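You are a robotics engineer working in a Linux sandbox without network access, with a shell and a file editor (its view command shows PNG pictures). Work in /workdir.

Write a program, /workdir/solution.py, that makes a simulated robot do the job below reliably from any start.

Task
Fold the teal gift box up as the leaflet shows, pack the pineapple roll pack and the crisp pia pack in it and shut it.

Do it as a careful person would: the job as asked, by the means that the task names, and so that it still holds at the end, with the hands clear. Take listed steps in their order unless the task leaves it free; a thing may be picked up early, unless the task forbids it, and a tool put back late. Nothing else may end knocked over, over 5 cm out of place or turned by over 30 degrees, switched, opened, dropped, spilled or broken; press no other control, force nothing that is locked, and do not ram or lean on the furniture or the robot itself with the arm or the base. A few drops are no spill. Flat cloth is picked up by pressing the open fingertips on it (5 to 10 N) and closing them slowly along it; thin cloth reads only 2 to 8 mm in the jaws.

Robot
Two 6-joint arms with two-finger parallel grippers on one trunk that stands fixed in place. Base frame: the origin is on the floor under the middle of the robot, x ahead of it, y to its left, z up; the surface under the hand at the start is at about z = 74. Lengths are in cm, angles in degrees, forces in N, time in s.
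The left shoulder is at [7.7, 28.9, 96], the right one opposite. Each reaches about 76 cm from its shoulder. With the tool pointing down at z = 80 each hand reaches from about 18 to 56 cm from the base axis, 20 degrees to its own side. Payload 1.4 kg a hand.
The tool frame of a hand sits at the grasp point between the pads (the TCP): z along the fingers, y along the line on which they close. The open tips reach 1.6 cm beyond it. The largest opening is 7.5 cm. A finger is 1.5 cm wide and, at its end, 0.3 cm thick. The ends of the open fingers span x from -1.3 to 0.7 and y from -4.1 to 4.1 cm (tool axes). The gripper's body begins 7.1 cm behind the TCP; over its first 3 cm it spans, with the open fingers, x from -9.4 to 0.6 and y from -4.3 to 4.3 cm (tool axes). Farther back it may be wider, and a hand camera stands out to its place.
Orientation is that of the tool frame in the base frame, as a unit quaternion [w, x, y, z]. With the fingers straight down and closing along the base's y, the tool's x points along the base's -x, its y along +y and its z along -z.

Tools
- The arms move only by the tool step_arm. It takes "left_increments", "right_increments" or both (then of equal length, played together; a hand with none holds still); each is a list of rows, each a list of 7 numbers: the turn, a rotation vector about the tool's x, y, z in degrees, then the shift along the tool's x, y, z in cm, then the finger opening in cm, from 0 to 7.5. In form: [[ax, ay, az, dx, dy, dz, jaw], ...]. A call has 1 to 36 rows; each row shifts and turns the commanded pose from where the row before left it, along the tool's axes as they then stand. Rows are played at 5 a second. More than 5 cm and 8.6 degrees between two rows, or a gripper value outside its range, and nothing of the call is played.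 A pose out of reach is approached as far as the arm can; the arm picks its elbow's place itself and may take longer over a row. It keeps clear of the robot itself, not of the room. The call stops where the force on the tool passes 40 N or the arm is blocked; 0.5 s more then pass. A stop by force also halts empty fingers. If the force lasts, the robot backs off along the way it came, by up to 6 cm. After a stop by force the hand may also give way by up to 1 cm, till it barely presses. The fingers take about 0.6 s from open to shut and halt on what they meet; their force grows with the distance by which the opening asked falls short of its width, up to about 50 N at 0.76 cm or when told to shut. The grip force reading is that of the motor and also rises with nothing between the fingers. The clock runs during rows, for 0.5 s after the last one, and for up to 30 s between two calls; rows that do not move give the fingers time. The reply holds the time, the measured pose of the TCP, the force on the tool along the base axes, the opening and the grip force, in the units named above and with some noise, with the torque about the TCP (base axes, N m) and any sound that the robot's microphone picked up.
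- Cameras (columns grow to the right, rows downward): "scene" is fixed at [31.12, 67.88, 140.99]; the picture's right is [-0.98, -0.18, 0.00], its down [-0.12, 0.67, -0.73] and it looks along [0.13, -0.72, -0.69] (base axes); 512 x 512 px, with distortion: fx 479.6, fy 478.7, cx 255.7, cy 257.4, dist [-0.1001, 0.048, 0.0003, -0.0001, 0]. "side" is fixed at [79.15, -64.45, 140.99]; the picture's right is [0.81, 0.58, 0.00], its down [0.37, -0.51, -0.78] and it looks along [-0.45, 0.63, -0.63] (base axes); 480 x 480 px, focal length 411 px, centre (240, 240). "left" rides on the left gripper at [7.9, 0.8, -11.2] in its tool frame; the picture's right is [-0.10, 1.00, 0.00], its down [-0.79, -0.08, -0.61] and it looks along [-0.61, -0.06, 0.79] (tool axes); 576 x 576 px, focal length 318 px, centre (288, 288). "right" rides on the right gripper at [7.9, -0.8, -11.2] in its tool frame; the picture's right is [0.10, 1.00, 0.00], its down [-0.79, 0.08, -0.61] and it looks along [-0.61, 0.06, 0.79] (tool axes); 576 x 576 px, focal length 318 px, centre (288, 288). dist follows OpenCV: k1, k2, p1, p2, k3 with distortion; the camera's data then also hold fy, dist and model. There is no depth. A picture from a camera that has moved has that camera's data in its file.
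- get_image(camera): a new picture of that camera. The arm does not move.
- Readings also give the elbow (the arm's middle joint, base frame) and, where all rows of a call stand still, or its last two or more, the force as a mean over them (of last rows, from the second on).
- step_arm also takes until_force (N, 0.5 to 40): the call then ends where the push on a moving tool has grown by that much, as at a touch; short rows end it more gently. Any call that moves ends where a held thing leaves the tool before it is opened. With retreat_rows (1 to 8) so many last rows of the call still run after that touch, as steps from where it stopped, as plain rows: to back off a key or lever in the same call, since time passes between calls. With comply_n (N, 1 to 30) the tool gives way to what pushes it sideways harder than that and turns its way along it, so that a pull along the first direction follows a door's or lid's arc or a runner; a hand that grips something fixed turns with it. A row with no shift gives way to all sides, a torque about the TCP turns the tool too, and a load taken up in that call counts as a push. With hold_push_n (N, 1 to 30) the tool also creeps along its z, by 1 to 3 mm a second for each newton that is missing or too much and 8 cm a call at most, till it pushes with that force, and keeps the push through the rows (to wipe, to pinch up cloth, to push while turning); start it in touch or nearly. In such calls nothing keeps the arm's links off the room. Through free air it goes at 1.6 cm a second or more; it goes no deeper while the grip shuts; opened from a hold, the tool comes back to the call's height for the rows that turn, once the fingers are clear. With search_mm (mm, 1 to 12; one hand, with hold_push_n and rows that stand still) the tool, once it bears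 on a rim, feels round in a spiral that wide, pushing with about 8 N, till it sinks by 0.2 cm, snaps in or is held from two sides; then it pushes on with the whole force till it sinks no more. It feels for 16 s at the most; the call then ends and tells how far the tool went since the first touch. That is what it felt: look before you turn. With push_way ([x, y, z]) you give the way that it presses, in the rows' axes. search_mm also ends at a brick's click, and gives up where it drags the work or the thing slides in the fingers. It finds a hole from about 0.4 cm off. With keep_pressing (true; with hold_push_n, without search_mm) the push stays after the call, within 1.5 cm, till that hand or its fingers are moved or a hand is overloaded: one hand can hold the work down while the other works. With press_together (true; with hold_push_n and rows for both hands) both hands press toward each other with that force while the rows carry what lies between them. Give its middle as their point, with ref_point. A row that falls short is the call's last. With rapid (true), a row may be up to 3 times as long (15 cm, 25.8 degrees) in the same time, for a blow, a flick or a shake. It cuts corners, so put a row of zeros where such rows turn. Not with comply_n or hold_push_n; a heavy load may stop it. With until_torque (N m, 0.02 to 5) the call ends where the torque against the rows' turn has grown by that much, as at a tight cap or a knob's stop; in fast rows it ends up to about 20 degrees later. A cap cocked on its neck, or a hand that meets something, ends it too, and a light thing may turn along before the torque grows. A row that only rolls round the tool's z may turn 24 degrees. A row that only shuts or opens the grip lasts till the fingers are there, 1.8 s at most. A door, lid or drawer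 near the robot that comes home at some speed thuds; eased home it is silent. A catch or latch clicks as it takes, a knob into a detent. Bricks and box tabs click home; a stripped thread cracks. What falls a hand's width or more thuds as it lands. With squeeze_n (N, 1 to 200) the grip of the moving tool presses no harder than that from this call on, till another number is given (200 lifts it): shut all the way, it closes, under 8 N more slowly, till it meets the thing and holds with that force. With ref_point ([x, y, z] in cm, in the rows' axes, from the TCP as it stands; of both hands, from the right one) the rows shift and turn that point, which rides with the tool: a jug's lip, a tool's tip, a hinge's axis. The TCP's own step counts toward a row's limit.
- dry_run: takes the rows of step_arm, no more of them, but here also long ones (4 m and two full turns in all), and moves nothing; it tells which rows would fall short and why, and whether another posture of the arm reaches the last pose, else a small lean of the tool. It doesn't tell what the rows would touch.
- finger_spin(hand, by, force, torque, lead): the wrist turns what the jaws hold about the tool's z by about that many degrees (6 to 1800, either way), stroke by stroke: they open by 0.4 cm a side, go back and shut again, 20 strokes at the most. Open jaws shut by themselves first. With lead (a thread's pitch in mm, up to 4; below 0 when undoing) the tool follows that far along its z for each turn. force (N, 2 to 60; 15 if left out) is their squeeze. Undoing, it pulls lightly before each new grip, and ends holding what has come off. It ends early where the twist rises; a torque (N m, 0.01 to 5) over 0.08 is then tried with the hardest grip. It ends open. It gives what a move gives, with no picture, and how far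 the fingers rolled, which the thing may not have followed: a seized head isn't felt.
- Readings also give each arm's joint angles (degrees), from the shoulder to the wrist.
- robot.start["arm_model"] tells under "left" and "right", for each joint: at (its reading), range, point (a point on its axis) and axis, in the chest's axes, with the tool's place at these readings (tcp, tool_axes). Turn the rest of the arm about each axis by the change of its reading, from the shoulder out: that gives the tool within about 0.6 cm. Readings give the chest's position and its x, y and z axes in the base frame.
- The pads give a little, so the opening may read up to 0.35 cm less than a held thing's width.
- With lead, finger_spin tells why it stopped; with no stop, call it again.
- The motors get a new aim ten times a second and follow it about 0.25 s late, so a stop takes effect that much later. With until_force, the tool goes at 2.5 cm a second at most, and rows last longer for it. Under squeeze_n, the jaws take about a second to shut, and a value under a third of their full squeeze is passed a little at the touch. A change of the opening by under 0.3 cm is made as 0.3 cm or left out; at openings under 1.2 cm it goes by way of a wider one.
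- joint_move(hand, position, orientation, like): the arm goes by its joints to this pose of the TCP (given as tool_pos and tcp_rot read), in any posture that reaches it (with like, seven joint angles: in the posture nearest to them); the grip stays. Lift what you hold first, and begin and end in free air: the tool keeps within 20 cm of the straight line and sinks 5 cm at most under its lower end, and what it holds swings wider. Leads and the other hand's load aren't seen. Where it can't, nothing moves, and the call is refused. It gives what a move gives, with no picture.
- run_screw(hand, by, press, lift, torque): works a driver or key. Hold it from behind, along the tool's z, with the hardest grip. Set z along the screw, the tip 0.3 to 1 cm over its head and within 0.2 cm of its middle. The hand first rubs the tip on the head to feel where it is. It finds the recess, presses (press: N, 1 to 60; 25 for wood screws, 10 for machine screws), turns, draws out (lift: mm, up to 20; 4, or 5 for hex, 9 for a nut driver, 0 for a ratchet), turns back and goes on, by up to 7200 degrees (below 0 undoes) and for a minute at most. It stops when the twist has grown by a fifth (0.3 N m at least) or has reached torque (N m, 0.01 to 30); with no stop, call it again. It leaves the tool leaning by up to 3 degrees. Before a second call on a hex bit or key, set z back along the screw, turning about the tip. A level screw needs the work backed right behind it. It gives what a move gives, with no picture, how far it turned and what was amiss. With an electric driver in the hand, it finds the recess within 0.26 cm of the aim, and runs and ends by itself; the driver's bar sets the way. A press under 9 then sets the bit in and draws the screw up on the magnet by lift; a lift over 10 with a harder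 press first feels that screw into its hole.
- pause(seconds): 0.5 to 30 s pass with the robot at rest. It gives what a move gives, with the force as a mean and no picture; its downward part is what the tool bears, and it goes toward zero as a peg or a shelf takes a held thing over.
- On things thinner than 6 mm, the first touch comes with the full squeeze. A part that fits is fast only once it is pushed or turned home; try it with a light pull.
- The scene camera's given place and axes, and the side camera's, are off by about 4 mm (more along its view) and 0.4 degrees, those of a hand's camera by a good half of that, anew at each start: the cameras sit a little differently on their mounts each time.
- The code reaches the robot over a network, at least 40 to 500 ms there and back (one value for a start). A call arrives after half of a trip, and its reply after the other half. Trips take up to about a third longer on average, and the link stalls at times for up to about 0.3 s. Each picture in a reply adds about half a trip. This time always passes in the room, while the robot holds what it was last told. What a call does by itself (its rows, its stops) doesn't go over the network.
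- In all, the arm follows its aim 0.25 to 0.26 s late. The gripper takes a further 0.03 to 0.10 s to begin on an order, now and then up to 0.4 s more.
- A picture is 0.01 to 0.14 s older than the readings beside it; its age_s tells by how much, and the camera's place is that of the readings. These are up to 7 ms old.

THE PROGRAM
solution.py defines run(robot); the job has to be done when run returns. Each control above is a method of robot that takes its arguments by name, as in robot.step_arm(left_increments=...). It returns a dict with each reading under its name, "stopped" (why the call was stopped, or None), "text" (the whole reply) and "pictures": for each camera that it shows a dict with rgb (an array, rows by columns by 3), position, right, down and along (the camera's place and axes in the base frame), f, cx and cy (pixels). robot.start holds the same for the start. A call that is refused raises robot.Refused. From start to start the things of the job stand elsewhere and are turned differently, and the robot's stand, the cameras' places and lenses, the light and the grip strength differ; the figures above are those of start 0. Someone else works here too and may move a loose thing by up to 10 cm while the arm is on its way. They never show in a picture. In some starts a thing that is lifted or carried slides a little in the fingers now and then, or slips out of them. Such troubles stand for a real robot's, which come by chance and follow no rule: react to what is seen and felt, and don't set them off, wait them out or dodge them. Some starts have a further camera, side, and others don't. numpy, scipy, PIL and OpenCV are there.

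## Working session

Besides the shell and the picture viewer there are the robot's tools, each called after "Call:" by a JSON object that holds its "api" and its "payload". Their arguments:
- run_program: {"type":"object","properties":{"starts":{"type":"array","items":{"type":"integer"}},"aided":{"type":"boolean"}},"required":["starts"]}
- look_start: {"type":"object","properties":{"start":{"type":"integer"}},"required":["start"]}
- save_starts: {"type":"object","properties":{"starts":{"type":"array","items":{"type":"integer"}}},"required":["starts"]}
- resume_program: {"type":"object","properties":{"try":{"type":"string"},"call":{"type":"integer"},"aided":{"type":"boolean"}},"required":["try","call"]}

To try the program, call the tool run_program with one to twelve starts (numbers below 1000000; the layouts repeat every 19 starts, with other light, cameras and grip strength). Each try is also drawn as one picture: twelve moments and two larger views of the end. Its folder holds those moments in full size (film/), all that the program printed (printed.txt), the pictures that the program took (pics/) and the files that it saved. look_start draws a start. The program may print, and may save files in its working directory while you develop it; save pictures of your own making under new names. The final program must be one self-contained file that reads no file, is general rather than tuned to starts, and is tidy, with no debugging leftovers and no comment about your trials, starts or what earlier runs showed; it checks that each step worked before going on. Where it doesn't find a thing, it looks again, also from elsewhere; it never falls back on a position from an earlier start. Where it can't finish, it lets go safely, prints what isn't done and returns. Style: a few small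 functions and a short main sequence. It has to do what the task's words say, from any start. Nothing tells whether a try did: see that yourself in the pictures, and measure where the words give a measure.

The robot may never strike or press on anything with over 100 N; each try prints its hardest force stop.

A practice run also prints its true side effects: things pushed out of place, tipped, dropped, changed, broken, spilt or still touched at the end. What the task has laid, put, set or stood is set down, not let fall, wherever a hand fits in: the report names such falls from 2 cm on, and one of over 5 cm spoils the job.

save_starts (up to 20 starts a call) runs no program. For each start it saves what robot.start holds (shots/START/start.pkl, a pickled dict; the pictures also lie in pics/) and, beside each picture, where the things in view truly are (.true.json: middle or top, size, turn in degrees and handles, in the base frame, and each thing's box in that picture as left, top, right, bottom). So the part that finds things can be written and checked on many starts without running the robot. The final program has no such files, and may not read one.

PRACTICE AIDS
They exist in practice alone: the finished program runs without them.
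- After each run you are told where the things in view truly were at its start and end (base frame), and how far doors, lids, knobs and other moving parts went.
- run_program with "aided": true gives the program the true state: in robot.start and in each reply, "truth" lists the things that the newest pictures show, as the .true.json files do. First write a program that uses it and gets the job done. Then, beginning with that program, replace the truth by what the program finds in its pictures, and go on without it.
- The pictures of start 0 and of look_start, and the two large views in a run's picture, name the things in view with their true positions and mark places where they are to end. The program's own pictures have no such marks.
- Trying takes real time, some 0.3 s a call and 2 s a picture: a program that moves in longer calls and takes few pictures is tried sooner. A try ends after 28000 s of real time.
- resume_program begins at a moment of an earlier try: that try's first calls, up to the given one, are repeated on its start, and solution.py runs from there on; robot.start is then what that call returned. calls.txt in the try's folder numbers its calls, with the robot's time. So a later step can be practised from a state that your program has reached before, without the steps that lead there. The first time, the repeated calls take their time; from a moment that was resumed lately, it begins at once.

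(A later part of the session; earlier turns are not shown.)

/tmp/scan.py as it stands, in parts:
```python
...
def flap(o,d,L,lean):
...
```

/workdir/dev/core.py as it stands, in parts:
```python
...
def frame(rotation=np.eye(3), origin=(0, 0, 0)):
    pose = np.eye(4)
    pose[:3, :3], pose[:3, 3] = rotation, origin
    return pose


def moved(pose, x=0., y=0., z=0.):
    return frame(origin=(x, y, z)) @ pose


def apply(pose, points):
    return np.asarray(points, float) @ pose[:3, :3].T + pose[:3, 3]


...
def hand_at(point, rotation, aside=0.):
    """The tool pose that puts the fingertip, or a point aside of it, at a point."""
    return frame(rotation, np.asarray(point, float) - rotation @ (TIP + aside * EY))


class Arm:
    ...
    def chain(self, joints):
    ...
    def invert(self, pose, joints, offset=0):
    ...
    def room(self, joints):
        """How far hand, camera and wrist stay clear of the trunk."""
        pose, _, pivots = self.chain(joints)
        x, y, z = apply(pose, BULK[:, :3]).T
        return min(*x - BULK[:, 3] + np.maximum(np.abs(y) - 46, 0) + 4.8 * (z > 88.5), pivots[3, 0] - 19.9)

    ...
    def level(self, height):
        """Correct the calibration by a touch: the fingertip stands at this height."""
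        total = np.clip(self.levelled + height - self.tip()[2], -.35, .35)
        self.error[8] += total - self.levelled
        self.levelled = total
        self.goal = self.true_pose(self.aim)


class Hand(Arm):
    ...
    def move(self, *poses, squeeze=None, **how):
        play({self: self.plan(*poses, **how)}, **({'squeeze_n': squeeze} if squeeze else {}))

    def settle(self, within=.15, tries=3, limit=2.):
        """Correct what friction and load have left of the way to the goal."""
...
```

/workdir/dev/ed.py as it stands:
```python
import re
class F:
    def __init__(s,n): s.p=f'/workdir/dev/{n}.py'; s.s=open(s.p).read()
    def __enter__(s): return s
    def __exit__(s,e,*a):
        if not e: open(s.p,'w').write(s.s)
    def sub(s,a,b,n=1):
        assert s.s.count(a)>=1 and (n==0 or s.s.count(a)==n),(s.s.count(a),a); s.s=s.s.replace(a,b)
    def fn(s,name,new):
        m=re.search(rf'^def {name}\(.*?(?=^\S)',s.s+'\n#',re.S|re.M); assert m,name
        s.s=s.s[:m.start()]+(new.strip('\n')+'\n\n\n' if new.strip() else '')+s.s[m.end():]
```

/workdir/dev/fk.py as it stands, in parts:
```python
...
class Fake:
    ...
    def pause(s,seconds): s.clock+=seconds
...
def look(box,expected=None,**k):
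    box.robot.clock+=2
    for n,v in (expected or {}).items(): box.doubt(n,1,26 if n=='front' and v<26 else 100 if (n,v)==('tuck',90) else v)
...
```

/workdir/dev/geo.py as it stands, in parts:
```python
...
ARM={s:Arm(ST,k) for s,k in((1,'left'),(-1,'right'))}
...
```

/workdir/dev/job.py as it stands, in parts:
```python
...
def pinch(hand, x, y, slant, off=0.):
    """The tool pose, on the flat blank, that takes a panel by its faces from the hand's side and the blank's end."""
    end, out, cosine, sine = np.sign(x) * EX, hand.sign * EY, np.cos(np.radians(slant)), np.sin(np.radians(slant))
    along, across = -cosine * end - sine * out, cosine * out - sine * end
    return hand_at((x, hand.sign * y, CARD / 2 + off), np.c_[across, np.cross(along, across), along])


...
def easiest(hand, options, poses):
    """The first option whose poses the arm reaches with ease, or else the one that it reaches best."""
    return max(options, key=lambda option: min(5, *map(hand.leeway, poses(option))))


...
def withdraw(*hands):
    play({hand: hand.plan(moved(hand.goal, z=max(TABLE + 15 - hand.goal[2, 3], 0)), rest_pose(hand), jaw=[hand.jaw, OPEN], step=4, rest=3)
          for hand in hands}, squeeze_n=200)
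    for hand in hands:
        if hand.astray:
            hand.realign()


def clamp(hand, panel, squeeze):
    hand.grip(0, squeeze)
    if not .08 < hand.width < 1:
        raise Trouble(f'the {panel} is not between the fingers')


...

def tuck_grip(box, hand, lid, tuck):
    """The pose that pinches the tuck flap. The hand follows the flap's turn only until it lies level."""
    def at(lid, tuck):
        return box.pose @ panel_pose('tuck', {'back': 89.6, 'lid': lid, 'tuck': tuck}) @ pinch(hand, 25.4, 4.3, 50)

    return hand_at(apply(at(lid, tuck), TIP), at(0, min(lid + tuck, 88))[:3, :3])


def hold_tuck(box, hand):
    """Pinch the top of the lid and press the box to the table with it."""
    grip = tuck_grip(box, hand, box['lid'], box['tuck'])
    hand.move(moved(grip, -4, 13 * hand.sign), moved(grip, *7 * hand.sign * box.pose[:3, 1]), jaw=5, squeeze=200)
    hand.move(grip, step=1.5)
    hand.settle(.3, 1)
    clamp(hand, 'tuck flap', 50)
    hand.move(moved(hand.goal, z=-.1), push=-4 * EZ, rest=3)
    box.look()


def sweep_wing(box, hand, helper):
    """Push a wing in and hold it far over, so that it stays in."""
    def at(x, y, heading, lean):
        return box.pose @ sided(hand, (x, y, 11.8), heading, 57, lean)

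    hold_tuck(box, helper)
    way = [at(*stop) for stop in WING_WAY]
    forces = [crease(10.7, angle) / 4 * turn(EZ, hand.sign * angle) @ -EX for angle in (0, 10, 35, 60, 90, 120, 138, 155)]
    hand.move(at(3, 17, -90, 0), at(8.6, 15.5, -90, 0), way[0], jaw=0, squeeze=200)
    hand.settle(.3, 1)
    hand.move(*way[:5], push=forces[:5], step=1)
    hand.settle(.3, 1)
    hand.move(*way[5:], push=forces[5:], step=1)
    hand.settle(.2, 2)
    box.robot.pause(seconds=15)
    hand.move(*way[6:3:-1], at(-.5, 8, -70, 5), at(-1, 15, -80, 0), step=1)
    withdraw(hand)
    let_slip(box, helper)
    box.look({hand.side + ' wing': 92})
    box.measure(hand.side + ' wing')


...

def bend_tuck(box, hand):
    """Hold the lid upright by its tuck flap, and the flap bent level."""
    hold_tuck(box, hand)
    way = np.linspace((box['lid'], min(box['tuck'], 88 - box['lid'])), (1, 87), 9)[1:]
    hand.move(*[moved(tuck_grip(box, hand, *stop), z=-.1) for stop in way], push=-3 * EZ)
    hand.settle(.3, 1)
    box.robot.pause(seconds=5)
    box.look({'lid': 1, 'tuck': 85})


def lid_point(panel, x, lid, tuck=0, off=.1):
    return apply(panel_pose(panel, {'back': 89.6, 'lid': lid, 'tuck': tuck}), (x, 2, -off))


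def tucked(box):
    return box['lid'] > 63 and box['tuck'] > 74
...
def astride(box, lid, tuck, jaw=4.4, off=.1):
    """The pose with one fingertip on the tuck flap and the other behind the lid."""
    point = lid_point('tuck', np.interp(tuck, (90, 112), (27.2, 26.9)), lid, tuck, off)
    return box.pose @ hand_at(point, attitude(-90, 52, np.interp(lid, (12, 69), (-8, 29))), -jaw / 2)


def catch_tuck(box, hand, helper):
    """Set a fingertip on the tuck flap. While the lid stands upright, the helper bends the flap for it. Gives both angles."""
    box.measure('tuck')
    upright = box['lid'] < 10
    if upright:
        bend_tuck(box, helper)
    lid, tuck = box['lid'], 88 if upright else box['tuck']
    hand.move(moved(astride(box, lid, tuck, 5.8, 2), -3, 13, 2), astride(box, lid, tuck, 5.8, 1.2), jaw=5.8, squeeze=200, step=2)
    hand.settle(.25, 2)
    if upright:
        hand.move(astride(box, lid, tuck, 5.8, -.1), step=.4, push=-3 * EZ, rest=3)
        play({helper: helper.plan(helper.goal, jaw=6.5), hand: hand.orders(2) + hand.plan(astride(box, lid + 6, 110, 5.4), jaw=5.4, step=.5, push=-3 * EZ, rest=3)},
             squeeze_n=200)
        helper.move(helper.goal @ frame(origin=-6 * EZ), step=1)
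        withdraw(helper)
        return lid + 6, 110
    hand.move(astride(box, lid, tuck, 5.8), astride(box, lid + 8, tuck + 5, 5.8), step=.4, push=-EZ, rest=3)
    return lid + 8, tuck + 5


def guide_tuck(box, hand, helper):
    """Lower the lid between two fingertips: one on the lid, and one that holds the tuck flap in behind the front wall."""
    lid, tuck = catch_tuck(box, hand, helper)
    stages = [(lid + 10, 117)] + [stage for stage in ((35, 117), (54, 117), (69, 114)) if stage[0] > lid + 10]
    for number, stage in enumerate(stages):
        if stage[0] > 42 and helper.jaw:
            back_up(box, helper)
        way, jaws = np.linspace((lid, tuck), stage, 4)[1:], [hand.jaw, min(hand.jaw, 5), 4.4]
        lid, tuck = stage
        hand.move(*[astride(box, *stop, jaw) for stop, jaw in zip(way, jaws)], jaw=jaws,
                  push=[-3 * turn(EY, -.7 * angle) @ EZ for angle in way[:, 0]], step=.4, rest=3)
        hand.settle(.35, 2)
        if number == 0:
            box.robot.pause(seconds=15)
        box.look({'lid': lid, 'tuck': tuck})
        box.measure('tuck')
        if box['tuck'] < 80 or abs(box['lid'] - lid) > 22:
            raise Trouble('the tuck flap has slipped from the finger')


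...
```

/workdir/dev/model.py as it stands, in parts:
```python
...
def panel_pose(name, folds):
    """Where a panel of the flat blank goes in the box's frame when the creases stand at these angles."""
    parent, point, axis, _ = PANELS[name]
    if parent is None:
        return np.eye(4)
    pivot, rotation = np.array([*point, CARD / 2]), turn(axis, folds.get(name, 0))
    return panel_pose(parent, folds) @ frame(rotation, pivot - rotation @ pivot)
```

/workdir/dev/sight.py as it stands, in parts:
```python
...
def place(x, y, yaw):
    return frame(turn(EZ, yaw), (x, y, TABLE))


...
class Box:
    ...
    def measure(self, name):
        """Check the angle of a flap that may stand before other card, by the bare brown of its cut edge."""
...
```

```bash
cd /workdir && cp dev/job.py dev/job_123.py && cat > /tmp/e.py <<'EOT'
from ed import *
with F('job') as f:
    f.sub("def tuck_grip(box, hand, lid, tuck):","def tuck_grip(box, hand, spot, lid, tuck):")
    f.sub("The pose that pinches the tuck flap. The hand","The pose that pinches the tuck flap at a spot. The hand")
    f.sub("pinch(hand, 25.4, 4.3, 50)","pinch(hand, *spot, 50)")
    f.sub("def hold_tuck(box, hand):","def hold_tuck(box, hand, spot=(25.4, 4.3)):")
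    f.sub("grip = tuck_grip(box, hand, box['lid']","grip = tuck_grip(box, hand, spot, box['lid']")
    f.fn('bend_tuck','''
def bend_tuck(box, hand):
    """Turn the tuck flap of the upright lid level, then draw its end far down in a light pinch and hold it there."""
    def way(start, end):
        return [moved(tuck_grip(box, hand, spot, *stop), z=-.1) for stop in np.linspace(start, end, 9)[1:]]

    spot = 27.1, 3.3
    hold_tuck(box, hand, spot)
    hand.move(*way((box['lid'], box['tuck']), (1, 87)), push=-3 * EZ)
    hand.settle(.3, 1)
    hand.move(*way((1, 87), (2, 120)), push=(1.3, 0, -6), squeeze=8)
    hand.settle(.25, 2)
    box.robot.pause(seconds=15)
    box.look({'lid': 2, 'tuck': 115})
''')
    f.fn('catch_tuck','''
def catch_tuck(box, hand, helper):
    """Set a fingertip on the tuck flap. While the lid stands upright, the helper bends the flap for it. Gives both angles."""
    box.measure('tuck')
    upright = box['lid'] + box['tuck'] < 88
    if upright:
        bend_tuck(box, helper)
    lid, tuck = box['lid'], box['tuck']
    hand.move(moved(astride(box, lid, tuck, 5.8, 2), -3, 13, 2), astride(box, lid, tuck, 5.8, 1.2), jaw=5.8, squeeze=200, step=2)
    hand.settle(.25, 2)
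    if upright:
        hand.move(astride(box, lid, tuck, 5.8, -.1), step=.4, push=(1, 0, -3), rest=3)
        helper.move(helper.goal, jaw=3.5, squeeze=200, rest=3)
        helper.move(helper.goal @ frame(origin=-6 * EZ), step=1)
        withdraw(helper)
        return lid, tuck
    hand.move(astride(box, lid, tuck, 5.8), astride(box, lid + 8, tuck + 5, 5.8), step=.4, push=-EZ, rest=3)
    return lid + 8, tuck + 5
''')
    f.sub('''        if number == 0:
            box.robot.pause(seconds=15)
''','')
    f.sub("for number, stage in enumerate(stages):","for stage in stages:")
EOT
dev/py /tmp/e.py && dev/py dev/fk.py 4 5 | grep -v '{}$'; dev/harness "[close_box], parent='123', first='close_box', deep=('bend_tuck','catch_tuck')" >/dev/null
```

```text
4 t=874 dq4 [2, 1] {'bend_tuck:587 r off 0.2': 6.9, 'bend_tuck:589 r off 0.2': 9.4, 'catch_tuck:631 r off 0.2': 9.4, 'catch_tuck:632 r off 0.3': 12.6}
5 t=882 dq4 [1, -3] {'catch_tuck:632 r off 0.2': 8.5}
```

Call:
{"api": "resume_program", "payload": {"try": "123_start24", "call": 620, "aided": true}}

```text
start 24: the program ran to its end; ended at 1286 s after 172 calls; force stops 0; side effects: none; picture: runs/124_start24/film.png
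truly, at the start (base frame, cm): teal gift box middle [31.3, 11.2, 74.1], turned -72.0 degrees; pineapple roll pack middle [36.8, 38.0, 74.9], turned 74.0 degrees; teal gift box inside top [31.7, 11.4, 74.3], turned -72.0 degrees; crisp pia pack middle [31.4, -27.5, 74.9], turned -92.0 degrees; teal gift box right front ear middle [26.3, -1.6, 74.1], turned to -0.0 degrees (shut 90.0, open 0.0); teal gift box left outer wall middle [27.8, 22.1, 74.1], turned to -0.0 degrees (shut 90.0, open 0.0); teal gift box left back ear middle [36.4, 24.1, 74.1], turned to 0.0 degrees (shut 90.0, open 0.0); teal gift box left wall top middle [26.7, 25.3, 74.1], turned to 0.0 degrees (shut 90.0, open 0.0); teal gift box left inner wall middle [25.7, 28.4, 74.1], turned to 0.0 degrees (shut 90.0, open 0.0); teal gift box right wall top middle [36.0, -2.8, 74.1], turned to 0.0 degrees (shut 90.0, open 0.0); teal gift box right outer wall middle [34.9, 0.4, 74.1], turned to -0.0 degrees (shut 90.0, open 0.0); teal gift box right inner wall middle [37.0, -6.0, 74.1], turned to 0.0 degrees (shut 90.0, open 0.0); teal gift box back wall middle [39.9, 14.1, 74.1], turned to -0.0 degrees (shut 90.0, open 0.0); teal gift box left front ear middle [19.6, 18.5, 74.1], turned to -0.0 degrees (shut 90.0, open 0.0); teal gift box front wall middle [22.9, 8.4, 74.1], turned to 0.0 degrees (shut 90.0, open 0.0); teal gift box left lid wing middle [45.3, 25.8, 74.1], turned to 0.0 degrees (shut 90.0, open 0.0)
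truly, at the end (base frame, cm): teal gift box middle [56.9, -4.2, 74.1], turned -89.0 degrees; pineapple roll pack middle [57.5, -4.0, 75.2], turned 0.0 degrees; teal gift box inside top [57.3, -4.1, 74.3], turned -89.0 degrees; crisp pia pack middle [57.5, -4.4, 77.0], turned -179.0 degrees; teal gift box tuck flap middle [53.6, -4.2, 89.8], turned to 50.2 degrees (shut 90.0, open 0.0); teal gift box right lid wing middle [57.8, -11.4, 83.7], turned to 88.8 degrees (shut 90.0, open 0.0); teal gift box right wall top middle [57.1, -12.2, 80.3], turned to 87.0 degrees (shut 90.0, open 0.0); teal gift box right outer wall middle [57.1, -12.5, 77.2], turned to 89.5 degrees (shut 90.0, open 0.0); teal gift box right inner wall middle [57.1, -11.8, 77.3], turned to 92.3 degrees (shut 90.0, open 0.0); teal gift box front wall middle [51.0, -4.3, 77.2], turned to 90.5 degrees (shut 90.0, open 0.0); teal gift box left lid wing middle [57.5, 3.0, 83.7], turned to 92.2 degrees (shut 90.0, open 0.0); teal gift box lid middle [59.6, -4.1, 84.9], turned to 35.9 degrees (shut 90.0, open 0.0); teal gift box left wall top middle [56.7, 3.9, 80.3], turned to 87.2 degrees (shut 90.0, open 0.0); teal gift box left outer wall middle [56.7, 4.2, 77.2], turned to 89.5 degrees (shut 90.0, open 0.0); teal gift box left inner wall middle [56.7, 3.5, 77.3], turned to 92.1 degrees (shut 90.0, open 0.0); teal gift box back wall middle [62.8, -4.0, 77.2], turned to 89.2 degrees (shut 90.0, open 0.0)
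truly, parts that move: teal gift box right front ear turns from 90 (shut) to 0 (open) degrees: -0 at the start, -26 to 154.2 on the way, 89.5 at the end; teal gift box left outer wall turns from 90 (shut) to 0 (open) degrees: -0 at the start, -0.1 to 90.4 on the way, 89.5 at the end; teal gift box left back ear turns from 90 (shut) to 0 (open) degrees: 0 at the start, -24.9 to 161.8 on the way, 89.5 at the end; teal gift box left wall top turns from 90 (shut) to 0 (open) degrees: 0 at the start, 0 to 98.7 on the way, 87.2 at the end; teal gift box left inner wall turns from 90 (shut) to 0 (open) degrees: 0 at the start, 0 to 107.5 on the way, 92.1 at the end; teal gift box right wall top turns from 90 (shut) to 0 (open) degrees: 0 at the start, 0 to 98.5 on the way, 87 at the end; teal gift box right outer wall turns from 90 (shut) to 0 (open) degrees: -0 at the start, -0.1 to 90.4 on the way, 89.5 at the end; teal gift box right inner wall turns from 90 (shut) to 0 (open) degrees: 0 at the start, 0 to 106.9 on the way, 92.3 at the end
Trouble while trying to shut the lid: the tuck flap has slipped from the finger
Trouble while trying to shut the lid: the tuck flap has slipped from the finger
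Trouble while trying to shut the lid: the right hand cannot reach [ 75. -16.  84.]
STOP in close_box could not shut the lid
```

```bash
cd /workdir && dev/ll 124 24 620 740 | sed -E 's/ (L|R)(T|I)=[^ ]*//g; s/ gap [0-9.]+//' | grep -v hold_tuck | cut -c1-150 | head -60
```

```text
 true [43.2 0.5 -1 0] F=90 B=90 RFe=90 RBe=90 RO=90 lid=-1 LW=92 RW=91
 true [43.2 0.5 -1 0] LBe=90
 true [43.2 0.5 -1 0] 
627 clamp:61 R at [7.9 -3.3 18.9] err [-0.2 0 -2.1] w 0.19/60 F [0 0 0]
 true [41.7 0.5 -7 7] lid=-6 tk=-9
634 bend_tuck:587 R at [1.6 -2.8 17.5] err [-0.4 0.5 -0.3] w 0.23/60 F [1 1 5]
 true [42.6 1 -10 1] LO=90 lid=10 tk=72
636 bend_tuck:588 R at [2 -3 17.7] err [-0.1 0.3 0] w 0.23/60 F [-2 0 3]
 true [42.6 1 -10 1] tk=74
638 bend_tuck:589 R at [3 -3.5 17] err [0.5 -0.2 1.4] w 0.34/7 F [-3 -2 8]
 true [42.6 1 -10 1] lid=3 tk=85
640 bend_tuck:590 R at [2.5 -3.2 16.8] err [0.1 0 1.2] w 0.34/8 F [0 1 10]
 true [42.6 1 -10 1] lid=5
642 bend_tuck:590 R at [3.1 -3.4 16.7] err [0.6 -0.2 1.1] w 0.34/8 F [-4 -2 9]
 true [42.6 1 -10 1] lid=4 tk=86
#645 bend_tuck:592 [42.4 0.7 -12.6] d[-0.3 -0.1 -0.6] q0.77 LW=91 RW=92 tk=89.
649 catch_tuck:627 L at [4.6 1.9 18.7] err [0.3 -0.2 0.2] w 5.78/0 F [-5 2 0]
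 true [42.7 0.9 -12 0] 
651 catch_tuck:628 L at [4.5 2.1 17.8] err [0.2 0.1 -0.7] w 5.78/0 F [8 -2 2]
 true [42.7 0.9 -12 0] 
653 catch_tuck:628 L at [4.4 1.8 18.6] err [0 -0.2 0.1] w 5.78/0 F [0 1 -2]
 true [42.7 0.9 -12 0] 
655 catch_tuck:630 L at [4.9 1.5 17.6] err [0.4 -0.6 0.4] w 5.78/0 F [6 -1 6]
 true [42.7 0.9 -12 0] tk=88
657 catch_tuck:631 R at [2.8 -3.2 15.3] err [0.4 0 -0.4] w 3.53/1 F [-1 -2 0]
 true [44 0.5 -9 0] lid=16 RW=89 tk=77
659 catch_tuck:632 R at [1.4 -7.5 16.3] err [2.5 0.1 0.5] w 3.50/0 F [1 1 -3]
 true [44 0.5 -9 0] B=91
661 withdraw:53 R at [-2.7 -27.1 22.9] err [-0.1 -0.2 -0.1] w 7.49/0 F [-3 1 -2]
 true [44 0.5 -9 0] LFe=90 tk=75
663 guide_tuck:648 L at [1.7 1.7 15.1] err [-1 -0.1 0] w 4.33/2 F [4 -1 4]
664 guide_tuck:650 L at [2.5 2 15.1] err [-0.2 0 0.1] w 4.33/1 F [2 0 4]
#665 guide_tuck:651 [44.7 0.1 -9.9] d[-0.2 -0.2 0.1] q0.78 lid=34 LW=92 RW=92/89 tk=79.
669 back_off:72 L at [0.2 1.9 15.3] err [-0.1 -0.1 0.1] w 5.85/0 F [-2 0 1]
670 back_off:72 L at [0.7 5.3 20] err [0 0.1 0.4] w 7.37/0 F [-7 1 -2]
671 withdraw:53 L at [-14.6 22.6 23.1] err [0.1 -0.1 0.1] w 7.37/0 F [3 0 1]
672 back_off:72 R at [-6.3 -26.7 22.9] err [0 0 0] w 7.49/0 F [-2 0 -2]
673 back_off:72 R at [-7 -28.9 28.2] err [-0.1 0 0] w 7.49/0 F [-3 2 -3]
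674 withdraw:53 R at [-6.2 -26.5 22.9] err [0 0 -0.1] w 7.49/0 F [1 -2 1]
#675 close_box:679 [44.7 0.1 -10.2] d[-0.2 -0.2 -0.2] q0.76 lid=19/16 LW=91? RW=93/89 tk=110/51
 true [44.9 0.3 -10 0] tk=51
 true [44.9 0.3 -10 0] 
683 clamp:61 R at [-1.2 -3.3 18.6] err [-0.1 0 -0.1] w 0.19/60 F [-2 -3 1]
 true [44.9 0.3 -10 0] 
690 bend_tuck:587 R at [2.1 -3.2 17.6] err [0 0.1 -0.2] w 0.19/60 F [-3 -2 5]
 true [45.2 0.4 -10 10] tk=79
692 bend_tuck:589 R at [2.8 -3.2 16.5] err [0.4 0.1 0.9] w 0.38/11 F [-1 -1 8]
 true [46.1 0.5 -9 15] lid=23 tk=83
694 bend_tuck:590 R at [2.2 -3.1 16] err [-0.2 0.2 0.3] w 0.53/11 F [0 0 7]
 true [46 0.5 -9 14] lid=25 tk=86
696 bend_tuck:590 R at [2.7 -3.2 15.9] err [0.3 0.1 0.2] w 0.53/12 F [-3 0 9]
 true [46.1 0.5 -9 17] lid=27 tk=88
#699 bend_tuck:592 [46.7 0.6 -12.3] d[0.6 0.1 -3.3] tilt 17.0 q0.71 lid=8/27 LW=91 RW=93/89 tk=117/88
703 catch_tuck:627 L at [4.5 1.3 16.9] err [0.8 -0.9 0.6] w 5.78/0 F [-2 0 0]
 true [46.2 0.5 -9 18] lid=29 tk=89
705 catch_tuck:628 L at [4 1.7 16.2] err [0.4 -0.4 -0.1] w 5.78/0 F [3 -2 1]
 true [46.5 0.4 -9 27] lid=42 tk=87
707 catch_tuck:628 L at [3.1 2.2 15.7] err [-0.4 0.3 -0.6] w 5.78/0 F [5 -2 0]
 true [46.6 0.4 -9 27] lid=44
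709 catch_tuck:630 L at [4.9 2.6 15.4] err [0.8 0.4 0.2] w 5.78/0 F [-1 0 1]
```

```bash
cd /workdir; cat > /tmp/t.py <<'EOT'
from geo import *
from job import *
A=ARM[-1]; print(A.low,A.high)
def top(box,slant):
    out=[];q=A.joints
    for k in range(0,131,5):
        T=box@panel_pose('tuck',{'back':89.6,'lid':0,'tuck':k})@pinch(A,25.4,4.3,slant)
        q,m=A.invert(T,q); q,m=A.invert(T,q); g=np.minimum(q-A.low,A.high-q)
        out.append((k,m<.1 and A.room(q)>0,g.argmin()+1))
    ok=[k for k,o,_ in out if o]
    return f'{min(ok)}-{max(ok)}(J{next((j for k,o,j in out if k>max(ok)),0)})' if ok else '-'
for x,y,yaw in (43,0,0),(47,0,0),(43,0,-15),(43,0,-30),(43,10,0),(43,10,-15),(46,0,-20),(40,0,-20):
    print(x,y,yaw,*[f'{s}:{top(place(x,y,yaw),s):12}' for s in (40,50,60,70,80,90)])
EOT
dev/py /tmp/t.py
```

```text
[-145.  -85.   22.  -85.    5. -115.] [170. 115. 172.  85. 175. 115.]
43 0 0 40:0-85(J4)     50:0-85(J4)     60:0-85(J4)     70:0-85(J4)     80:0-90(J4)     90:0-115(J4)   
47 0 0 40:0-85(J4)     50:0-85(J4)     60:0-90(J4)     70:0-90(J4)     80:0-100(J4)    90:0-115(J6)   
43 0 -15 40:0-85(J4)     50:0-80(J4)     60:0-80(J4)     70:0-80(J4)     80:0-80(J4)     90:0-75(J4)    
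43 0 -30 40:0-85(J4)     50:0-85(J4)     60:0-80(J4)     70:0-75(J4)     80:0-70(J4)     90:0-55(J4)    
43 10 0 40:0-90(J4)     50:0-90(J4)     60:0-90(J4)     70:0-90(J4)     80:0-100(J4)    90:0-115(J4)   
43 10 -15 40:0-90(J4)     50:0-90(J4)     60:0-90(J4)     70:0-90(J4)     80:0-90(J4)     90:0-100(J4)   
46 0 -20 40:0-85(J4)     50:0-85(J4)     60:0-85(J4)     70:0-80(J4)     80:0-80(J4)     90:0-80(J4)    
40 0 -20 40:0-70(J4)     50:0-70(J4)     60:0-80(J4)     70:0-75(J4)     80:0-70(J4)     90:0-55(J4)    
```

```bash
cd /workdir && sed -n '/^def guide_tuck/,/^def shut_lid/p' dev/merged_108.py | head -34; for s in 3 4 10 12 15 18; do sed -n '/== close_box/,$p' runs/111_start$s/log.txt | grep '^#' | sed -n 2,4p | sed -E 's/ (L|R)(T|I|W)=[^ ]*//g; s/ [a-z_]*>/ /; s/:[0-9]+ \[ */ [/; s/ q[01]\.[0-9]*//; s/ d\[[^]]*\]//; s/ +/ /g' | tr '\n' ' '; echo; done; for s in 19 20 21 24 26 28 32 33; do sed -n '/== close_box/,$p' runs/123_start$s/log.txt | grep -E 'catch_tuck:62[56]' | head -2 | sed -E 's/.*:62[56] //; s/\[ +/[/g; s/ +/ /g; s/ gap [0-9.]+//g; s/ w [^ ]*//g' | tr '\n' '|'; echo $s; done
```

```text
def guide_tuck(box, hand, helper):
    """Lower the lid between two fingertips: one on the lid, and one that holds the tuck flap in behind the front wall."""
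    def at(lid, tuck, lean, jaw, off=.1):
        return box.pose @ hand_at(lid_point('tuck', 26.9 + .5 * (tuck < 105), lid, tuck, off), attitude(-90, 52, lean), -jaw / 2)

    bend_tuck(box, helper)
    start = box['lid'], 88, -20, 6.8
    hand.move(moved(at(*start, 2), -3, 15, 1), at(*start, 1.2), jaw=start[3], squeeze=200)
    hand.settle(.25, 2)
    hand.move(at(*start, -.8), step=.4, push=-4 * EZ, rest=3)
    helper.move(helper.goal, rest=2)
    helper.grip(1.6)
    helper.move(helper.goal @ frame(origin=-6 * EZ), step=1)
    withdraw(helper)
    for way in LID_WAYS:
        if way is LID_WAYS[2]:
            back_up(box, helper)
        lid, tuck, _, jaws = np.transpose(way)
        hand.move(*[at(*stop) for stop in way], jaw=jaws, push=[-3 * turn(EY, -.7 * angle) @ EZ for angle in lid], step=.5, swing=4)
        hand.settle(.25, 2)
        if way is LID_WAYS[0]:
            box.robot.pause(seconds=15)
        box.look({'lid': lid[-1], 'tuck': tuck[-1]})
        box.measure('tuck')
        if box['tuck'] < 75 or abs(box['lid'] - lid[-1]) > 18:
            raise Trouble('the tuck flap has slipped from the finger')


def shut_lid(box, hand, helper):
#600 bend_tuck [44.2 1.7 4. ] tilt 2.0 tk=93?/88 #616 guide_tuck [44.1 1.7 3.2] lid=14/12 tk=123. #623 guide_tuck [42.8 1.9 3.9] lid=20. tk=114/133 
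#613 bend_tuck [44.8 0.3 -3.5] tk=88. #629 guide_tuck [38.1 0.5 -11.5] tilt 26.0 lid=-33/-5 tk=117/112 #641 close_box [36.9 1.2 -4.9] lid=-33/0 tk=117?/53 
#604 bend_tuck [45.9 0.5 -1.7] tilt 3.0 tk=90. #620 guide_tuck [45.7 0.4 -2.1] lid=21. tk=123. #627 guide_tuck [44.6 0.7 -1.9] d lid=24. tk=113/132 
#616 bend_tuck [43.8 2.7 3.2] tk=87. #632 guide_tuck [43.7 2.7 3. ] lid=13. tk=115. #639 guide_tuck [43.8 2.8 3.3] lid=33. tk=116. 
#600 bend_tuck [44.8 0.8 -1.7] tk=109?/86 #616 guide_tuck [44.8 0.8 -1.3] lid=14. tk=118. #623 guide_tuck [43.8 1.4 -1.2] lid=23. tk=114/129 
#603 bend_tuck [44.8 -0.1 -1.1] tk=91?/86 #619 guide_tuck [44.8 -0.4 -0.6] lid=12. tk=122/125 #626 guide_tuck [43.4 -0.4 -1.1] lid=20/17 tk=111/135 
L at [5.1 1.4 18. ] err [0.2 -0.6 0.5] F [2. -1. 6.]|L at [4.9 1.6 17.3] err [0.9 -0.3 1.4] F [5. 0. 7.] R at [3.8 -3.9 18.6] err [0.2 0.3 0.9] F [-3. -2. 1.]|19
L at [5. 1.9 17.5] err [0.1 -0.1 0.1] F [3. -1. 5.]|L at [3.4 1.8 16. ] err [-0.6 -0.2 0.1] F [5. 0. 5.] R at [3.7 -4.4 18.6] err [0.3 0. 0.9] F [-2. -1. 1.]|20
L at [4.9 2.2 17.6] err [0.3 0.2 0.3] F [0. -1. 5.]|L at [4.5 1.8 16.6] err [0.9 -0.2 0.8] F [5. -0. 6.] R at [3.2 -4.2 17.8] err [0. 0.2 0.1] F [-2. -1. 0.]|21
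L at [5.4 1.8 17.9] err [0.5 -0.2 0.4] F [5. -0. 6.]|L at [5.2 1.6 16.7] err [1.2 -0.4 0.8] F [6. -0. 6.] R at [3.9 -4.5 17.8] err [0.3 -0. 0.1] F [-1. -1. 0.]|24
L at [4.8 1.9 17.5] err [-0. -0.2 0.1] F [1. 0. 5.]|L at [3.9 1.9 16.6] err [-0.1 -0.1 0.7] F [3. 1. 5.] R at [3.4 -4.3 18.7] err [-0.2 -0. 1. ] F [-1. -0. 2.]|26
L at [5.2 1.5 17.8] err [0.2 -0.5 0.2] F [3. -1. 7.]|L at [4.2 1.8 16.9] err [0. -0.2 0.9] F [4. -0. 6.] R at [3.8 -4.1 18.5] err [0.2 0.3 0.8] F [-2. -1. 1.]|28
L at [4.6 2.1 17.7] err [0.2 0.1 0.4] F [1. -0. 6.]|L at [4. 1.8 16.7] err [0.4 -0.2 1. ] F [4. -1. 6.] R at [3.2 -4.1 17.7] err [0.1 0.4 0.1] F [-2. -1. -1.]|32
L at [4.8 1.4 18. ] err [0.1 -0.6 0.6] F [3. 0. 8.]|L at [3.2 1.8 16.3] err [-0.6 -0.3 0.5] F [3. 1. 7.] R at [3.9 -4.5 18.3] err [0.4 0.1 0.6] F [-4. -1. 3.]|33
```

```bash
cd /workdir && cat > /tmp/t.py <<'EOT'
from geo import *
from job import *
A=ARM[-1]
for x,y,yaw,slant in (43,0,0,50),(48,0,0,50),(52,0,0,60),(43,0,0,80),(43,6,0,88),(46,6,0,85),(43,0,10,70):
    q=A.joints; print(x,y,yaw,slant)
    for k in range(0,106,5):
        T=place(x,y,yaw)@panel_pose('tuck',{'back':89.6,'lid':0,'tuck':k})@pinch(A,25.4,4.3,slant)
        q,m=A.invert(T,q); q,m=A.invert(T,q)
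        if k in(0,85,105): print('  ',k,q.round(),'miss',np.round(gap(A.chain(q)[0],T),1),'J4 at',A.chain(q)[2][3].round())
EOT
dev/py /tmp/t.py
```

```text
43 0 0 50
   0 [ 19.  37.  70.  52.  44. -61.] miss [0. 0.] J4 at [ 47. -16. 116.]
   85 [ 31.  32. 147. -85.  70. -87.] miss [0.  0.3] J4 at [ 25. -19.  94.]
   105 [  29.   36.  146.  -85.   67. -102.] miss [ 0.3 15.2] J4 at [ 26. -19.  93.]
48 0 0 50
   0 [ 18.  53.  41.  66.  43. -64.] miss [0. 0.] J4 at [ 52. -16. 116.]
   85 [ 26.  36. 136. -78.  66. -87.] miss [0. 0.] J4 at [ 30. -18.  94.]
   105 [  25.   43.  134.  -85.   64. -102.] miss [ 0.2 11.4] J4 at [ 31. -18.  91.]
52 0 0 60
   0 [ 14.  66.  22.  69.  33. -63.] miss [0.  0.9] J4 at [ 55. -18. 114.]
   85 [ 19.  41. 124. -72.  49. -88.] miss [0. 0.] J4 at [ 36. -20.  94.]
   105 [  18.   51.  121.  -85.   47. -101.] miss [0.1 5.2] J4 at [ 36. -20.  89.]
43 0 0 80
   0 [ 12.  32.  99.  -0.  15. -40.] miss [0. 0.] J4 at [ 44. -22. 107.]
   85 [ 15.  38. 136. -82.  25. -87.] miss [0. 0.] J4 at [ 32. -23.  93.]
   105 [  15.   44.  134.  -85.   24. -107.] miss [0.  3.8] J4 at [ 32. -23.  91.]
43 6 0 88
   0 [ 18.  39. 105. -48.  18.  -6.] miss [0. 0.] J4 at [ 42. -18. 100.]
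   85 [ 22.  43. 126. -78.  24. -85.] miss [0. 0.] J4 at [ 35. -19.  92.]
   105 [  21.   49.  124.  -84.   23. -103.] miss [0. 0.] J4 at [ 35. -19.  90.]
46 6 0 85
   0 [ 17.  42.  94. -29.  18. -15.] miss [0. 0.] J4 at [ 45. -18. 102.]
   85 [ 21.  45. 120. -74.  26. -86.] miss [0. 0.] J4 at [ 37. -18.  93.]
   105 [  21.   52.  118.  -83.   26. -102.] miss [0. 0.] J4 at [ 37. -18.  89.]
43 0 10 70
   0 [ 14.  47.  62.  60.  20. -77.] miss [0. 0.] J4 at [ 51. -18. 112.]
   85 [ 16.  38. 134. -77.  26. -89.] miss [0. 0.] J4 at [ 33. -22.  93.]
   105 [  15.   45.  131.  -85.   24. -105.] miss [0.1 5.7] J4 at [ 33. -22.  90.]
```

```bash
cd /workdir && cp dev/job_123.py dev/job.py && cat > /tmp/e.py <<'EOT'
from ed import *
with F('job') as f:
    f.fn('tuck_grip','''
def on_tuck(box, grip, lid, tuck):
    """The pose of a grip on the tuck flap. The hand follows the flap's turn only as far as the wrist allows."""
    def at(lid, tuck):
        return box.pose @ panel_pose('tuck', {'back': 89.6, 'lid': lid, 'tuck': tuck}) @ grip

    return hand_at(apply(at(lid, tuck), TIP), at(0, min(lid + tuck, 105))[:3, :3])
''')
    f.fn('hold_tuck','''
def hold_tuck(box, hand, grip, jaw):
    """Pinch the top of the lid and press the box to the table with it."""
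    pose = on_tuck(box, grip, box['lid'], box['tuck'])
    hand.move(moved(pose, -4, 13 * hand.sign), moved(pose, *6 * hand.sign * box.pose[:3, 1]), jaw=jaw, squeeze=200, rest=3)
    hand.settle(.4, 1)
    hand.move(pose, step=1.5)
    hand.settle(.3, 1)
    clamp(hand, 'tuck flap', 50)
    hand.move(moved(hand.goal, z=-.1), push=-4 * EZ, rest=3)
    box.look()
''')
    f.sub("    hold_tuck(box, helper)\n","    hold_tuck(box, helper, pinch(helper, 25.4, 4.3, 50), 5)\n")
    f.fn('bend_tuck','''
def bend_tuck(box, hand, lid):
    """Hold the lid at an angle by its tuck flap, and turn the flap until it points below level."""
    way = np.linspace((box['lid'], box['tuck']), (lid, 105 - lid), 11)
    grip = easiest(hand, [pinch(hand, 26.2, 4.8, slant) for slant in range(70, 106, 4)], lambda grip: [on_tuck(box, grip, *stop) for stop in way[::5]])
    hold_tuck(box, hand, grip, 3.4)
    hand.move(*[moved(on_tuck(box, grip, *stop), z=-.1) for stop in way[1:]], push=-2.5 * EZ, step=2, rest=3)
    hand.settle(.3, 1)
    box.robot.pause(seconds=5)
''')
    f.fn('catch_tuck','''
def catch_tuck(box, hand, helper):
    """Set a fingertip on the tuck flap. If that still points upward, the helper bends it for the finger. Gives both angles."""
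    box.look()
    box.measure('tuck')
    lid, tuck = box['lid'], box['tuck']
    upward = lid + tuck < 88
    if upward:
        lid, tuck = 1 + lid / 3, 103 - lid / 3
        bend_tuck(box, helper, lid)
    hand.move(moved(astride(box, lid, tuck, 5.8, 2), -3, 13, 2), astride(box, lid, tuck, 5.8, 1.2), jaw=5.8, squeeze=200, step=2)
    hand.settle(.25, 2)
    if upward:
        hand.move(astride(box, lid, tuck, 5.8, -.1), step=.4, push=(.8, 0, -3), rest=3)
        helper.move(moved(helper.goal, z=.5), jaw=1.6, rest=3)
        helper.move(helper.goal @ frame(origin=-5 * EZ), step=.7)
        withdraw(helper)
        return lid, tuck
    hand.move(astride(box, lid, tuck, 5.8), astride(box, lid + 8, tuck + 5, 5.8), step=.4, push=-EZ, rest=3)
    return lid + 8, tuck + 5
''')
EOT
dev/py /tmp/e.py && dev/py dev/fk.py 4 5 6 7| grep -v '{}$'; dev/harness "[close_box], parent='123', first='close_box', deep=('bend_tuck','catch_tuck')" >/dev/null
```

```text
5 t=889 dq4 [1, -3] {'bend_tuck:586 r off 0.1': 5.1, 'catch_tuck:630 r off 0.1': 5.4}
4 t=886 dq4 [2, 1] {'hold_tuck:545 r off 0.1': 14.0, 'hold_tuck:547 r off 0.0': 5.4, 'clamp:61 r off 0.0': 5.4, 'hold_tuck:550 r off 0.0': 5.4, 'catch_tuck:630 r off 0.2': 8.8}
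6 t=864 dq4 [0, -3] {'bend_tuck:586 r off 0.1': 6.2, 'catch_tuck:629 r off 0.1': 5.9, 'catch_tuck:630 r off 0.0': 5.7}
7 t=895 dq4 [-3, 0] {'hold_tuck:545 r off 0.1': 11.9, 'catch_tuck:630 r off 0.1': 6.6}
```

Call:
{"api": "resume_program", "payload": {"try": "123_start24", "call": 620, "aided": true}}

```text
start 24: the program ran to its end; ended at 1183 s after 89 calls; force stops 0; side effects: none; picture: runs/125_start24/film.png
truly, at the start (base frame, cm): teal gift box middle [31.3, 11.2, 74.1], turned -72.0 degrees; pineapple roll pack middle [36.8, 38.0, 74.9], turned 74.0 degrees; teal gift box inside top [31.7, 11.4, 74.3], turned -72.0 degrees; crisp pia pack middle [31.4, -27.5, 74.9], turned -92.0 degrees; teal gift box right front ear middle [26.3, -1.6, 74.1], turned to -0.0 degrees (shut 90.0, open 0.0); teal gift box left outer wall middle [27.8, 22.1, 74.1], turned to -0.0 degrees (shut 90.0, open 0.0); teal gift box left back ear middle [36.4, 24.1, 74.1], turned to 0.0 degrees (shut 90.0, open 0.0); teal gift box left wall top middle [26.7, 25.3, 74.1], turned to 0.0 degrees (shut 90.0, open 0.0); teal gift box left inner wall middle [25.7, 28.4, 74.1], turned to 0.0 degrees (shut 90.0, open 0.0); teal gift box right wall top middle [36.0, -2.8, 74.1], turned to 0.0 degrees (shut 90.0, open 0.0); teal gift box right outer wall middle [34.9, 0.4, 74.1], turned to -0.0 degrees (shut 90.0, open 0.0); teal gift box right inner wall middle [37.0, -6.0, 74.1], turned to 0.0 degrees (shut 90.0, open 0.0); teal gift box back wall middle [39.9, 14.1, 74.1], turned to -0.0 degrees (shut 90.0, open 0.0); teal gift box left front ear middle [19.6, 18.5, 74.1], turned to -0.0 degrees (shut 90.0, open 0.0); teal gift box front wall middle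 [22.9, 8.4, 74.1], turned to 0.0 degrees (shut 90.0, open 0.0); teal gift box left lid wing middle [45.3, 25.8, 74.1], turned to 0.0 degrees (shut 90.0, open 0.0)
truly, at the end (base frame, cm): teal gift box left wall top middle [42.5, 7.8, 80.3], turned to 87.2 degrees (shut 90.0, open 0.0); teal gift box right wall top middle [43.1, -8.3, 80.3], turned to 87.0 degrees (shut 90.0, open 0.0); teal gift box left outer wall middle [42.5, 8.1, 77.2], turned to 89.6 degrees (shut 90.0, open 0.0); teal gift box right outer wall middle [43.1, -8.6, 77.2], turned to 89.6 degrees (shut 90.0, open 0.0); teal gift box left lid wing middle [42.6, 6.9, 77.8], turned to 92.3 degrees (shut 90.0, open 0.0); teal gift box left inner wall middle [42.5, 7.4, 77.3], turned to 92.1 degrees (shut 90.0, open 0.0); teal gift box right lid wing middle [43.1, -7.4, 77.8], turned to 89.8 degrees (shut 90.0, open 0.0); teal gift box right inner wall middle [43.1, -7.9, 77.3], turned to 92.3 degrees (shut 90.0, open 0.0); teal gift box lid middle [42.9, -0.2, 80.0], turned to 91.1 degrees (shut 90.0, open 0.0); teal gift box front wall middle [36.9, -0.5, 77.2], turned to 89.2 degrees (shut 90.0, open 0.0); teal gift box back wall middle [48.7, 0.0, 77.2], turned to 91.2 degrees (shut 90.0, open 0.0)
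truly, parts that move: teal gift box right front ear turns from 90 (shut) to 0 (open) degrees: -0 at the start, -26 to 154.2 on the way, 89.5 at the end; teal gift box left outer wall turns from 90 (shut) to 0 (open) degrees: -0 at the start, -0.1 to 90.4 on the way, 89.6 at the end; teal gift box left back ear turns from 90 (shut) to 0 (open) degrees: 0 at the start, -24.9 to 161.8 on the way, 89.5 at the end; teal gift box left wall top turns from 90 (shut) to 0 (open) degrees: 0 at the start, 0 to 98.7 on the way, 87.2 at the end; teal gift box left inner wall turns from 90 (shut) to 0 (open) degrees: 0 at the start, 0 to 107.5 on the way, 92.1 at the end; teal gift box right wall top turns from 90 (shut) to 0 (open) degrees: 0 at the start, 0 to 98.5 on the way, 87 at the end; teal gift box right outer wall turns from 90 (shut) to 0 (open) degrees: -0 at the start, -0.1 to 90.4 on the way, 89.6 at the end; teal gift box right inner wall turns from 90 (shut) to 0 (open) degrees: 0 at the start, 0 to 106.9 on the way, 92.3 at the end
```

```bash
cd /workdir && dev/ll 125 24 620 740 | sed -E 's/ (L|R)(T|I)=[^ ]*//g; s/ gap [0-9.]+//' | cut -c1-130 | grep -v '0\] $' | head -48
```

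```text
#621 catch_tuck:618 [42.9 0.3 -1] d[-0.3 -0.2 0] q0.79 LW=92 RW=91 tk=4/0
625 hold_tuck:545 R at [6.3 -10.6 20.2] err [0 0.2 -0.3] w 3.46/0 F [5 -2 0]
 true [43.2 0.5 -1 0] F=90 B=90 LO=90 RO=90 lid=-1 LW=92 RW=91
627 hold_tuck:547 R at [6.3 -4.7 20.2] err [0 0.1 -0.3] w 3.46/0 F [4 0 1]
629 hold_tuck:548 R at [6.2 -5 20] err [-0.1 -0.2 -0.4] w 3.46/0 F [5 1 -2]
631 clamp:61 R at [6.2 -5 20] err [-0.1 -0.2 -0.5] w 0.19/60 F [4 0 0]
632 hold_tuck:550 R at [6.2 -5 19.8] err [-0.1 -0.2 -0.5] w 0.19/60 F [1 0 3]
 true [43.2 0.5 -1 0] lid=-0
#634 hold_tuck:551 [43 0.3 -1.4] d[-0.2 -0.2 -0.4] q0.78 LW=92 RW=91.
638 bend_tuck:586 R at [2.6 -4.3 17.2] err [-0.5 0.5 0.3] w 0.23/60 F [-3 2 3]
 true [43.9 0 4 4] lid=9 tk=95
640 bend_tuck:587 R at [2.5 -4.5 17.1] err [-0.6 0.4 0.2] w 0.23/60 F [0 3 5]
 true [43.9 -0.1 3 4] 
643 catch_tuck:625 L at [5.1 1.6 18.1] err [0.2 -0.4 0.3] w 5.78/0 F [-6 2 0]
 true [43.9 -0.1 3 4] 
645 catch_tuck:626 L at [5.2 1.9 17.5] err [0.2 -0.1 -0.3] w 5.78/0 F [6 -2 0]
 true [43.9 -0.1 3 4] 
647 catch_tuck:626 L at [5 2 17.4] err [0.1 0 -0.4] w 5.78/0 F [6 -1 0]
 true [43.9 -0.1 3 4] 
649 catch_tuck:628 L at [5 2.1 17] err [-0.3 0.1 0.5] w 5.78/1 F [-6 1 5]
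 true [43.9 -0.1 3 3] 
651 catch_tuck:629 R at [3.2 -5 17.1] err [0 -0.2 -0.3] w 1.63/0 F [2 0 -3]
 true [43.9 0 3 0] lid=7 RW=90 tk=97
653 catch_tuck:630 R at [2.2 -9.8 16.7] err [0 -0.1 -0.5] w 1.63/0 F [2 1 -3]
655 withdraw:53 R at [-8.4 -25.5 22.9] err [0 0 -0.1] w 7.49/0 F [-2 3 -3]
657 guide_tuck:646 L at [3 1.7 15.3] err [-0.1 -0.3 0] w 4.41/1 F [5 -1 5]
#659 guide_tuck:651 [43.7 -0.3 2.9] d[-0.2 -0.3 -0.1] q0.80 lid=17/14 LW=92 RW=91 tk=114.
663 guide_tuck:646 L at [1.2 2.2 13.3] err [1.5 0.2 0.3] w 4.41/0 F [4 0 3]
664 guide_tuck:648 L at [0.4 2 13.2] err [0.7 0.1 0.2] w 4.41/2 F [4 -2 2]
665 guide_tuck:648 L at [0.2 2 13] err [0.5 0.1 0] w 4.41/3 F [2 0 3]
#666 guide_tuck:651 [43.3 -0.4 2.8] d[-0.1 -0.3 -0.2] q0.82 lid=21 LW=92 RW=91 tk=125/128
670 back_up:604 R at [8.4 -16.1 8.6] err [0.7 -14.9 5.3] w 0.00/46 F [0 0 0]
! #670 back_up:604 stopped in row 10 (left hand): the held thing left the tool; the commanded pose is now the measured one []
671 back_up:604 L at [-0.1 2 12.8] err [-0.3 0 -0.2] w 4.41/2 F [3 0 3]
672 back_up:604 R at [8.5 -0.8 3.9] err [0 0.4 0.6] w 0.00/45 F [-9 -3 0]
673 back_up:605 R at [6.3 -1.1 2.7] err [0 0.1 -0.6] w 0.00/46 F [8 3 0]
674 back_up:606 R at [6.2 -1.4 3.2] err [-0.1 -0.2 -0.1] w 0.00/45 F [7 1 -1]
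#675 back_up:607 [42.7 -0.3 2.3] d[-0.1 -0.1 -0.7] q0.91 lid=25 LW=93 RW=91 tk=125.
679 guide_tuck:646 L at [-1.2 2 10.9] err [0.9 0 0.6] w 4.41/1 F [3 -1 2]
680 guide_tuck:648 L at [-1.3 1.9 10.8] err [0.7 0 0.5] w 4.41/2 F [-1 0 4]
681 guide_tuck:648 L at [-1.6 2 10.6] err [0.4 0 0.3] w 4.41/2 F [1 0 4]
#682 guide_tuck:651 [42.6 -0.3 2.6] d[-0.2 -0.1 -0.4] q0.82 lid=48/42 LW=93 RW=91 tk=108/126
686 guide_tuck:646 L at [-1.7 1.9 10.3] err [1.2 0 2.3] w 4.41/2 F [-1 -1 2]
! #686 guide_tuck:646 stopped in row 4 (left hand): the held thing left the tool; the commanded pose is now the measured one []
687 guide_tuck:646 R at [6.6 -1.7 3.2] err [-0.3 -0.4 -0.1] w 0.00/46 F [0 0 -1]
688 guide_tuck:646 L at [-2.2 1.9 8.8] err [0.8 0 0.9] w 4.41/2 F [0 1 5]
689 guide_tuck:648 L at [-2.4 1.9 8.6] err [0.5 -0.1 0.6] w 4.41/2 F [-2 2 6]
690 guide_tuck:648 L at [-2.7 1.9 8.2] err [0.3 -0.1 0.2] w 4.41/2 F [-1 0 4]
```

```bash
cd /workdir; for s in 26 28; do n=$(grep -m1 'force on the tool' runs/123_start$s/log.txt | sed -E 's/^! #([0-9]+).*/\1/'); dev/ll 123 $s $((n-3)) $((n+1)) | cut -c1-130; done; grep -h 'lift_back:2[67][0-9] R' runs/123_start*/log.txt | grep -E 'lift_back:26[678]' | sed -E 's/.*lift_back:([0-9]+) R at \[ *[^ ]+ +[^ ]+ +([^ ]+) *\].* F \[.* ([^ ]+)\] gap.*/\1:\2:\3/' | tr '\n' ' '; grep -n 'hold(' dev/job.py | head
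```

```text
160 withdraw:53 L at [1.8 25.3 23.2] err [-0.1 0 0.2] w 7.50/0 F [0 0 -3] gap 0.8
161 lift_back:257 R at [-2.1 -4.1 0.8] err [-0.3 -0.1 -0.5] w 6.01/0 F [1 0 1] gap 0.2
162 lift_back:258 R at [-1.6 -3.9 1.1] err [0.2 0.1 -0.2] w 6.01/0 F [1 2 -2] gap 0.9
163 lift_back:259 R at [-1.9 -4.1 0.5] err [-0.1 -0.1 0.3] w 5.98/0 F [-1 -1 4] gap 7.0
! #163 lift_back:259 stopped in row 4 (right hand): the force on the tool passed its limit at 40 N (the readings are from after th
164 lift_back:259 L at [1.8 25.2 23.2] err [-0.1 0 0.2] w 7.50/0 F [1 -1 -1] gap 0.8
131 withdraw:53 L at [3.6 23.4 22.6] err [0 0.2 -0.4] w 7.46/0 F [-3 -1 -2] gap 0.6
132 lift_back:257 R at [-2.4 -4.3 1.2] err [-0.6 -0.2 -0.1] w 6.00/0 F [1 -1 2] gap 0.6
133 lift_back:258 R at [-1.5 -3.6 1.5] err [0.3 0.4 0.2] w 6.00/0 F [-2 -2 1] gap 0.9
134 lift_back:259 R at [-2 -4.1 0.6] err [-0.2 -0.1 0.4] w 6.00/0 F [0 0 4] gap 7.8
! #134 lift_back:259 stopped in row 4 (right hand): the force on the tool passed its limit at 40 N (the readings are from after th
135 lift_back:259 L at [3.6 23.3 22.7] err [-0.1 0.1 -0.3] w 7.46/0 F [-3 0 -2] gap 0.6
254:    def hold(z):
257:    helper.move(hold(7), hold(1.3), jaw=6)
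259:    helper.move(hold(.4), hold(.2), push=[-3 * EZ, -15 * EZ], step=.5, rest=3)
270:    helper.move(hold(.6), hold(7))
```

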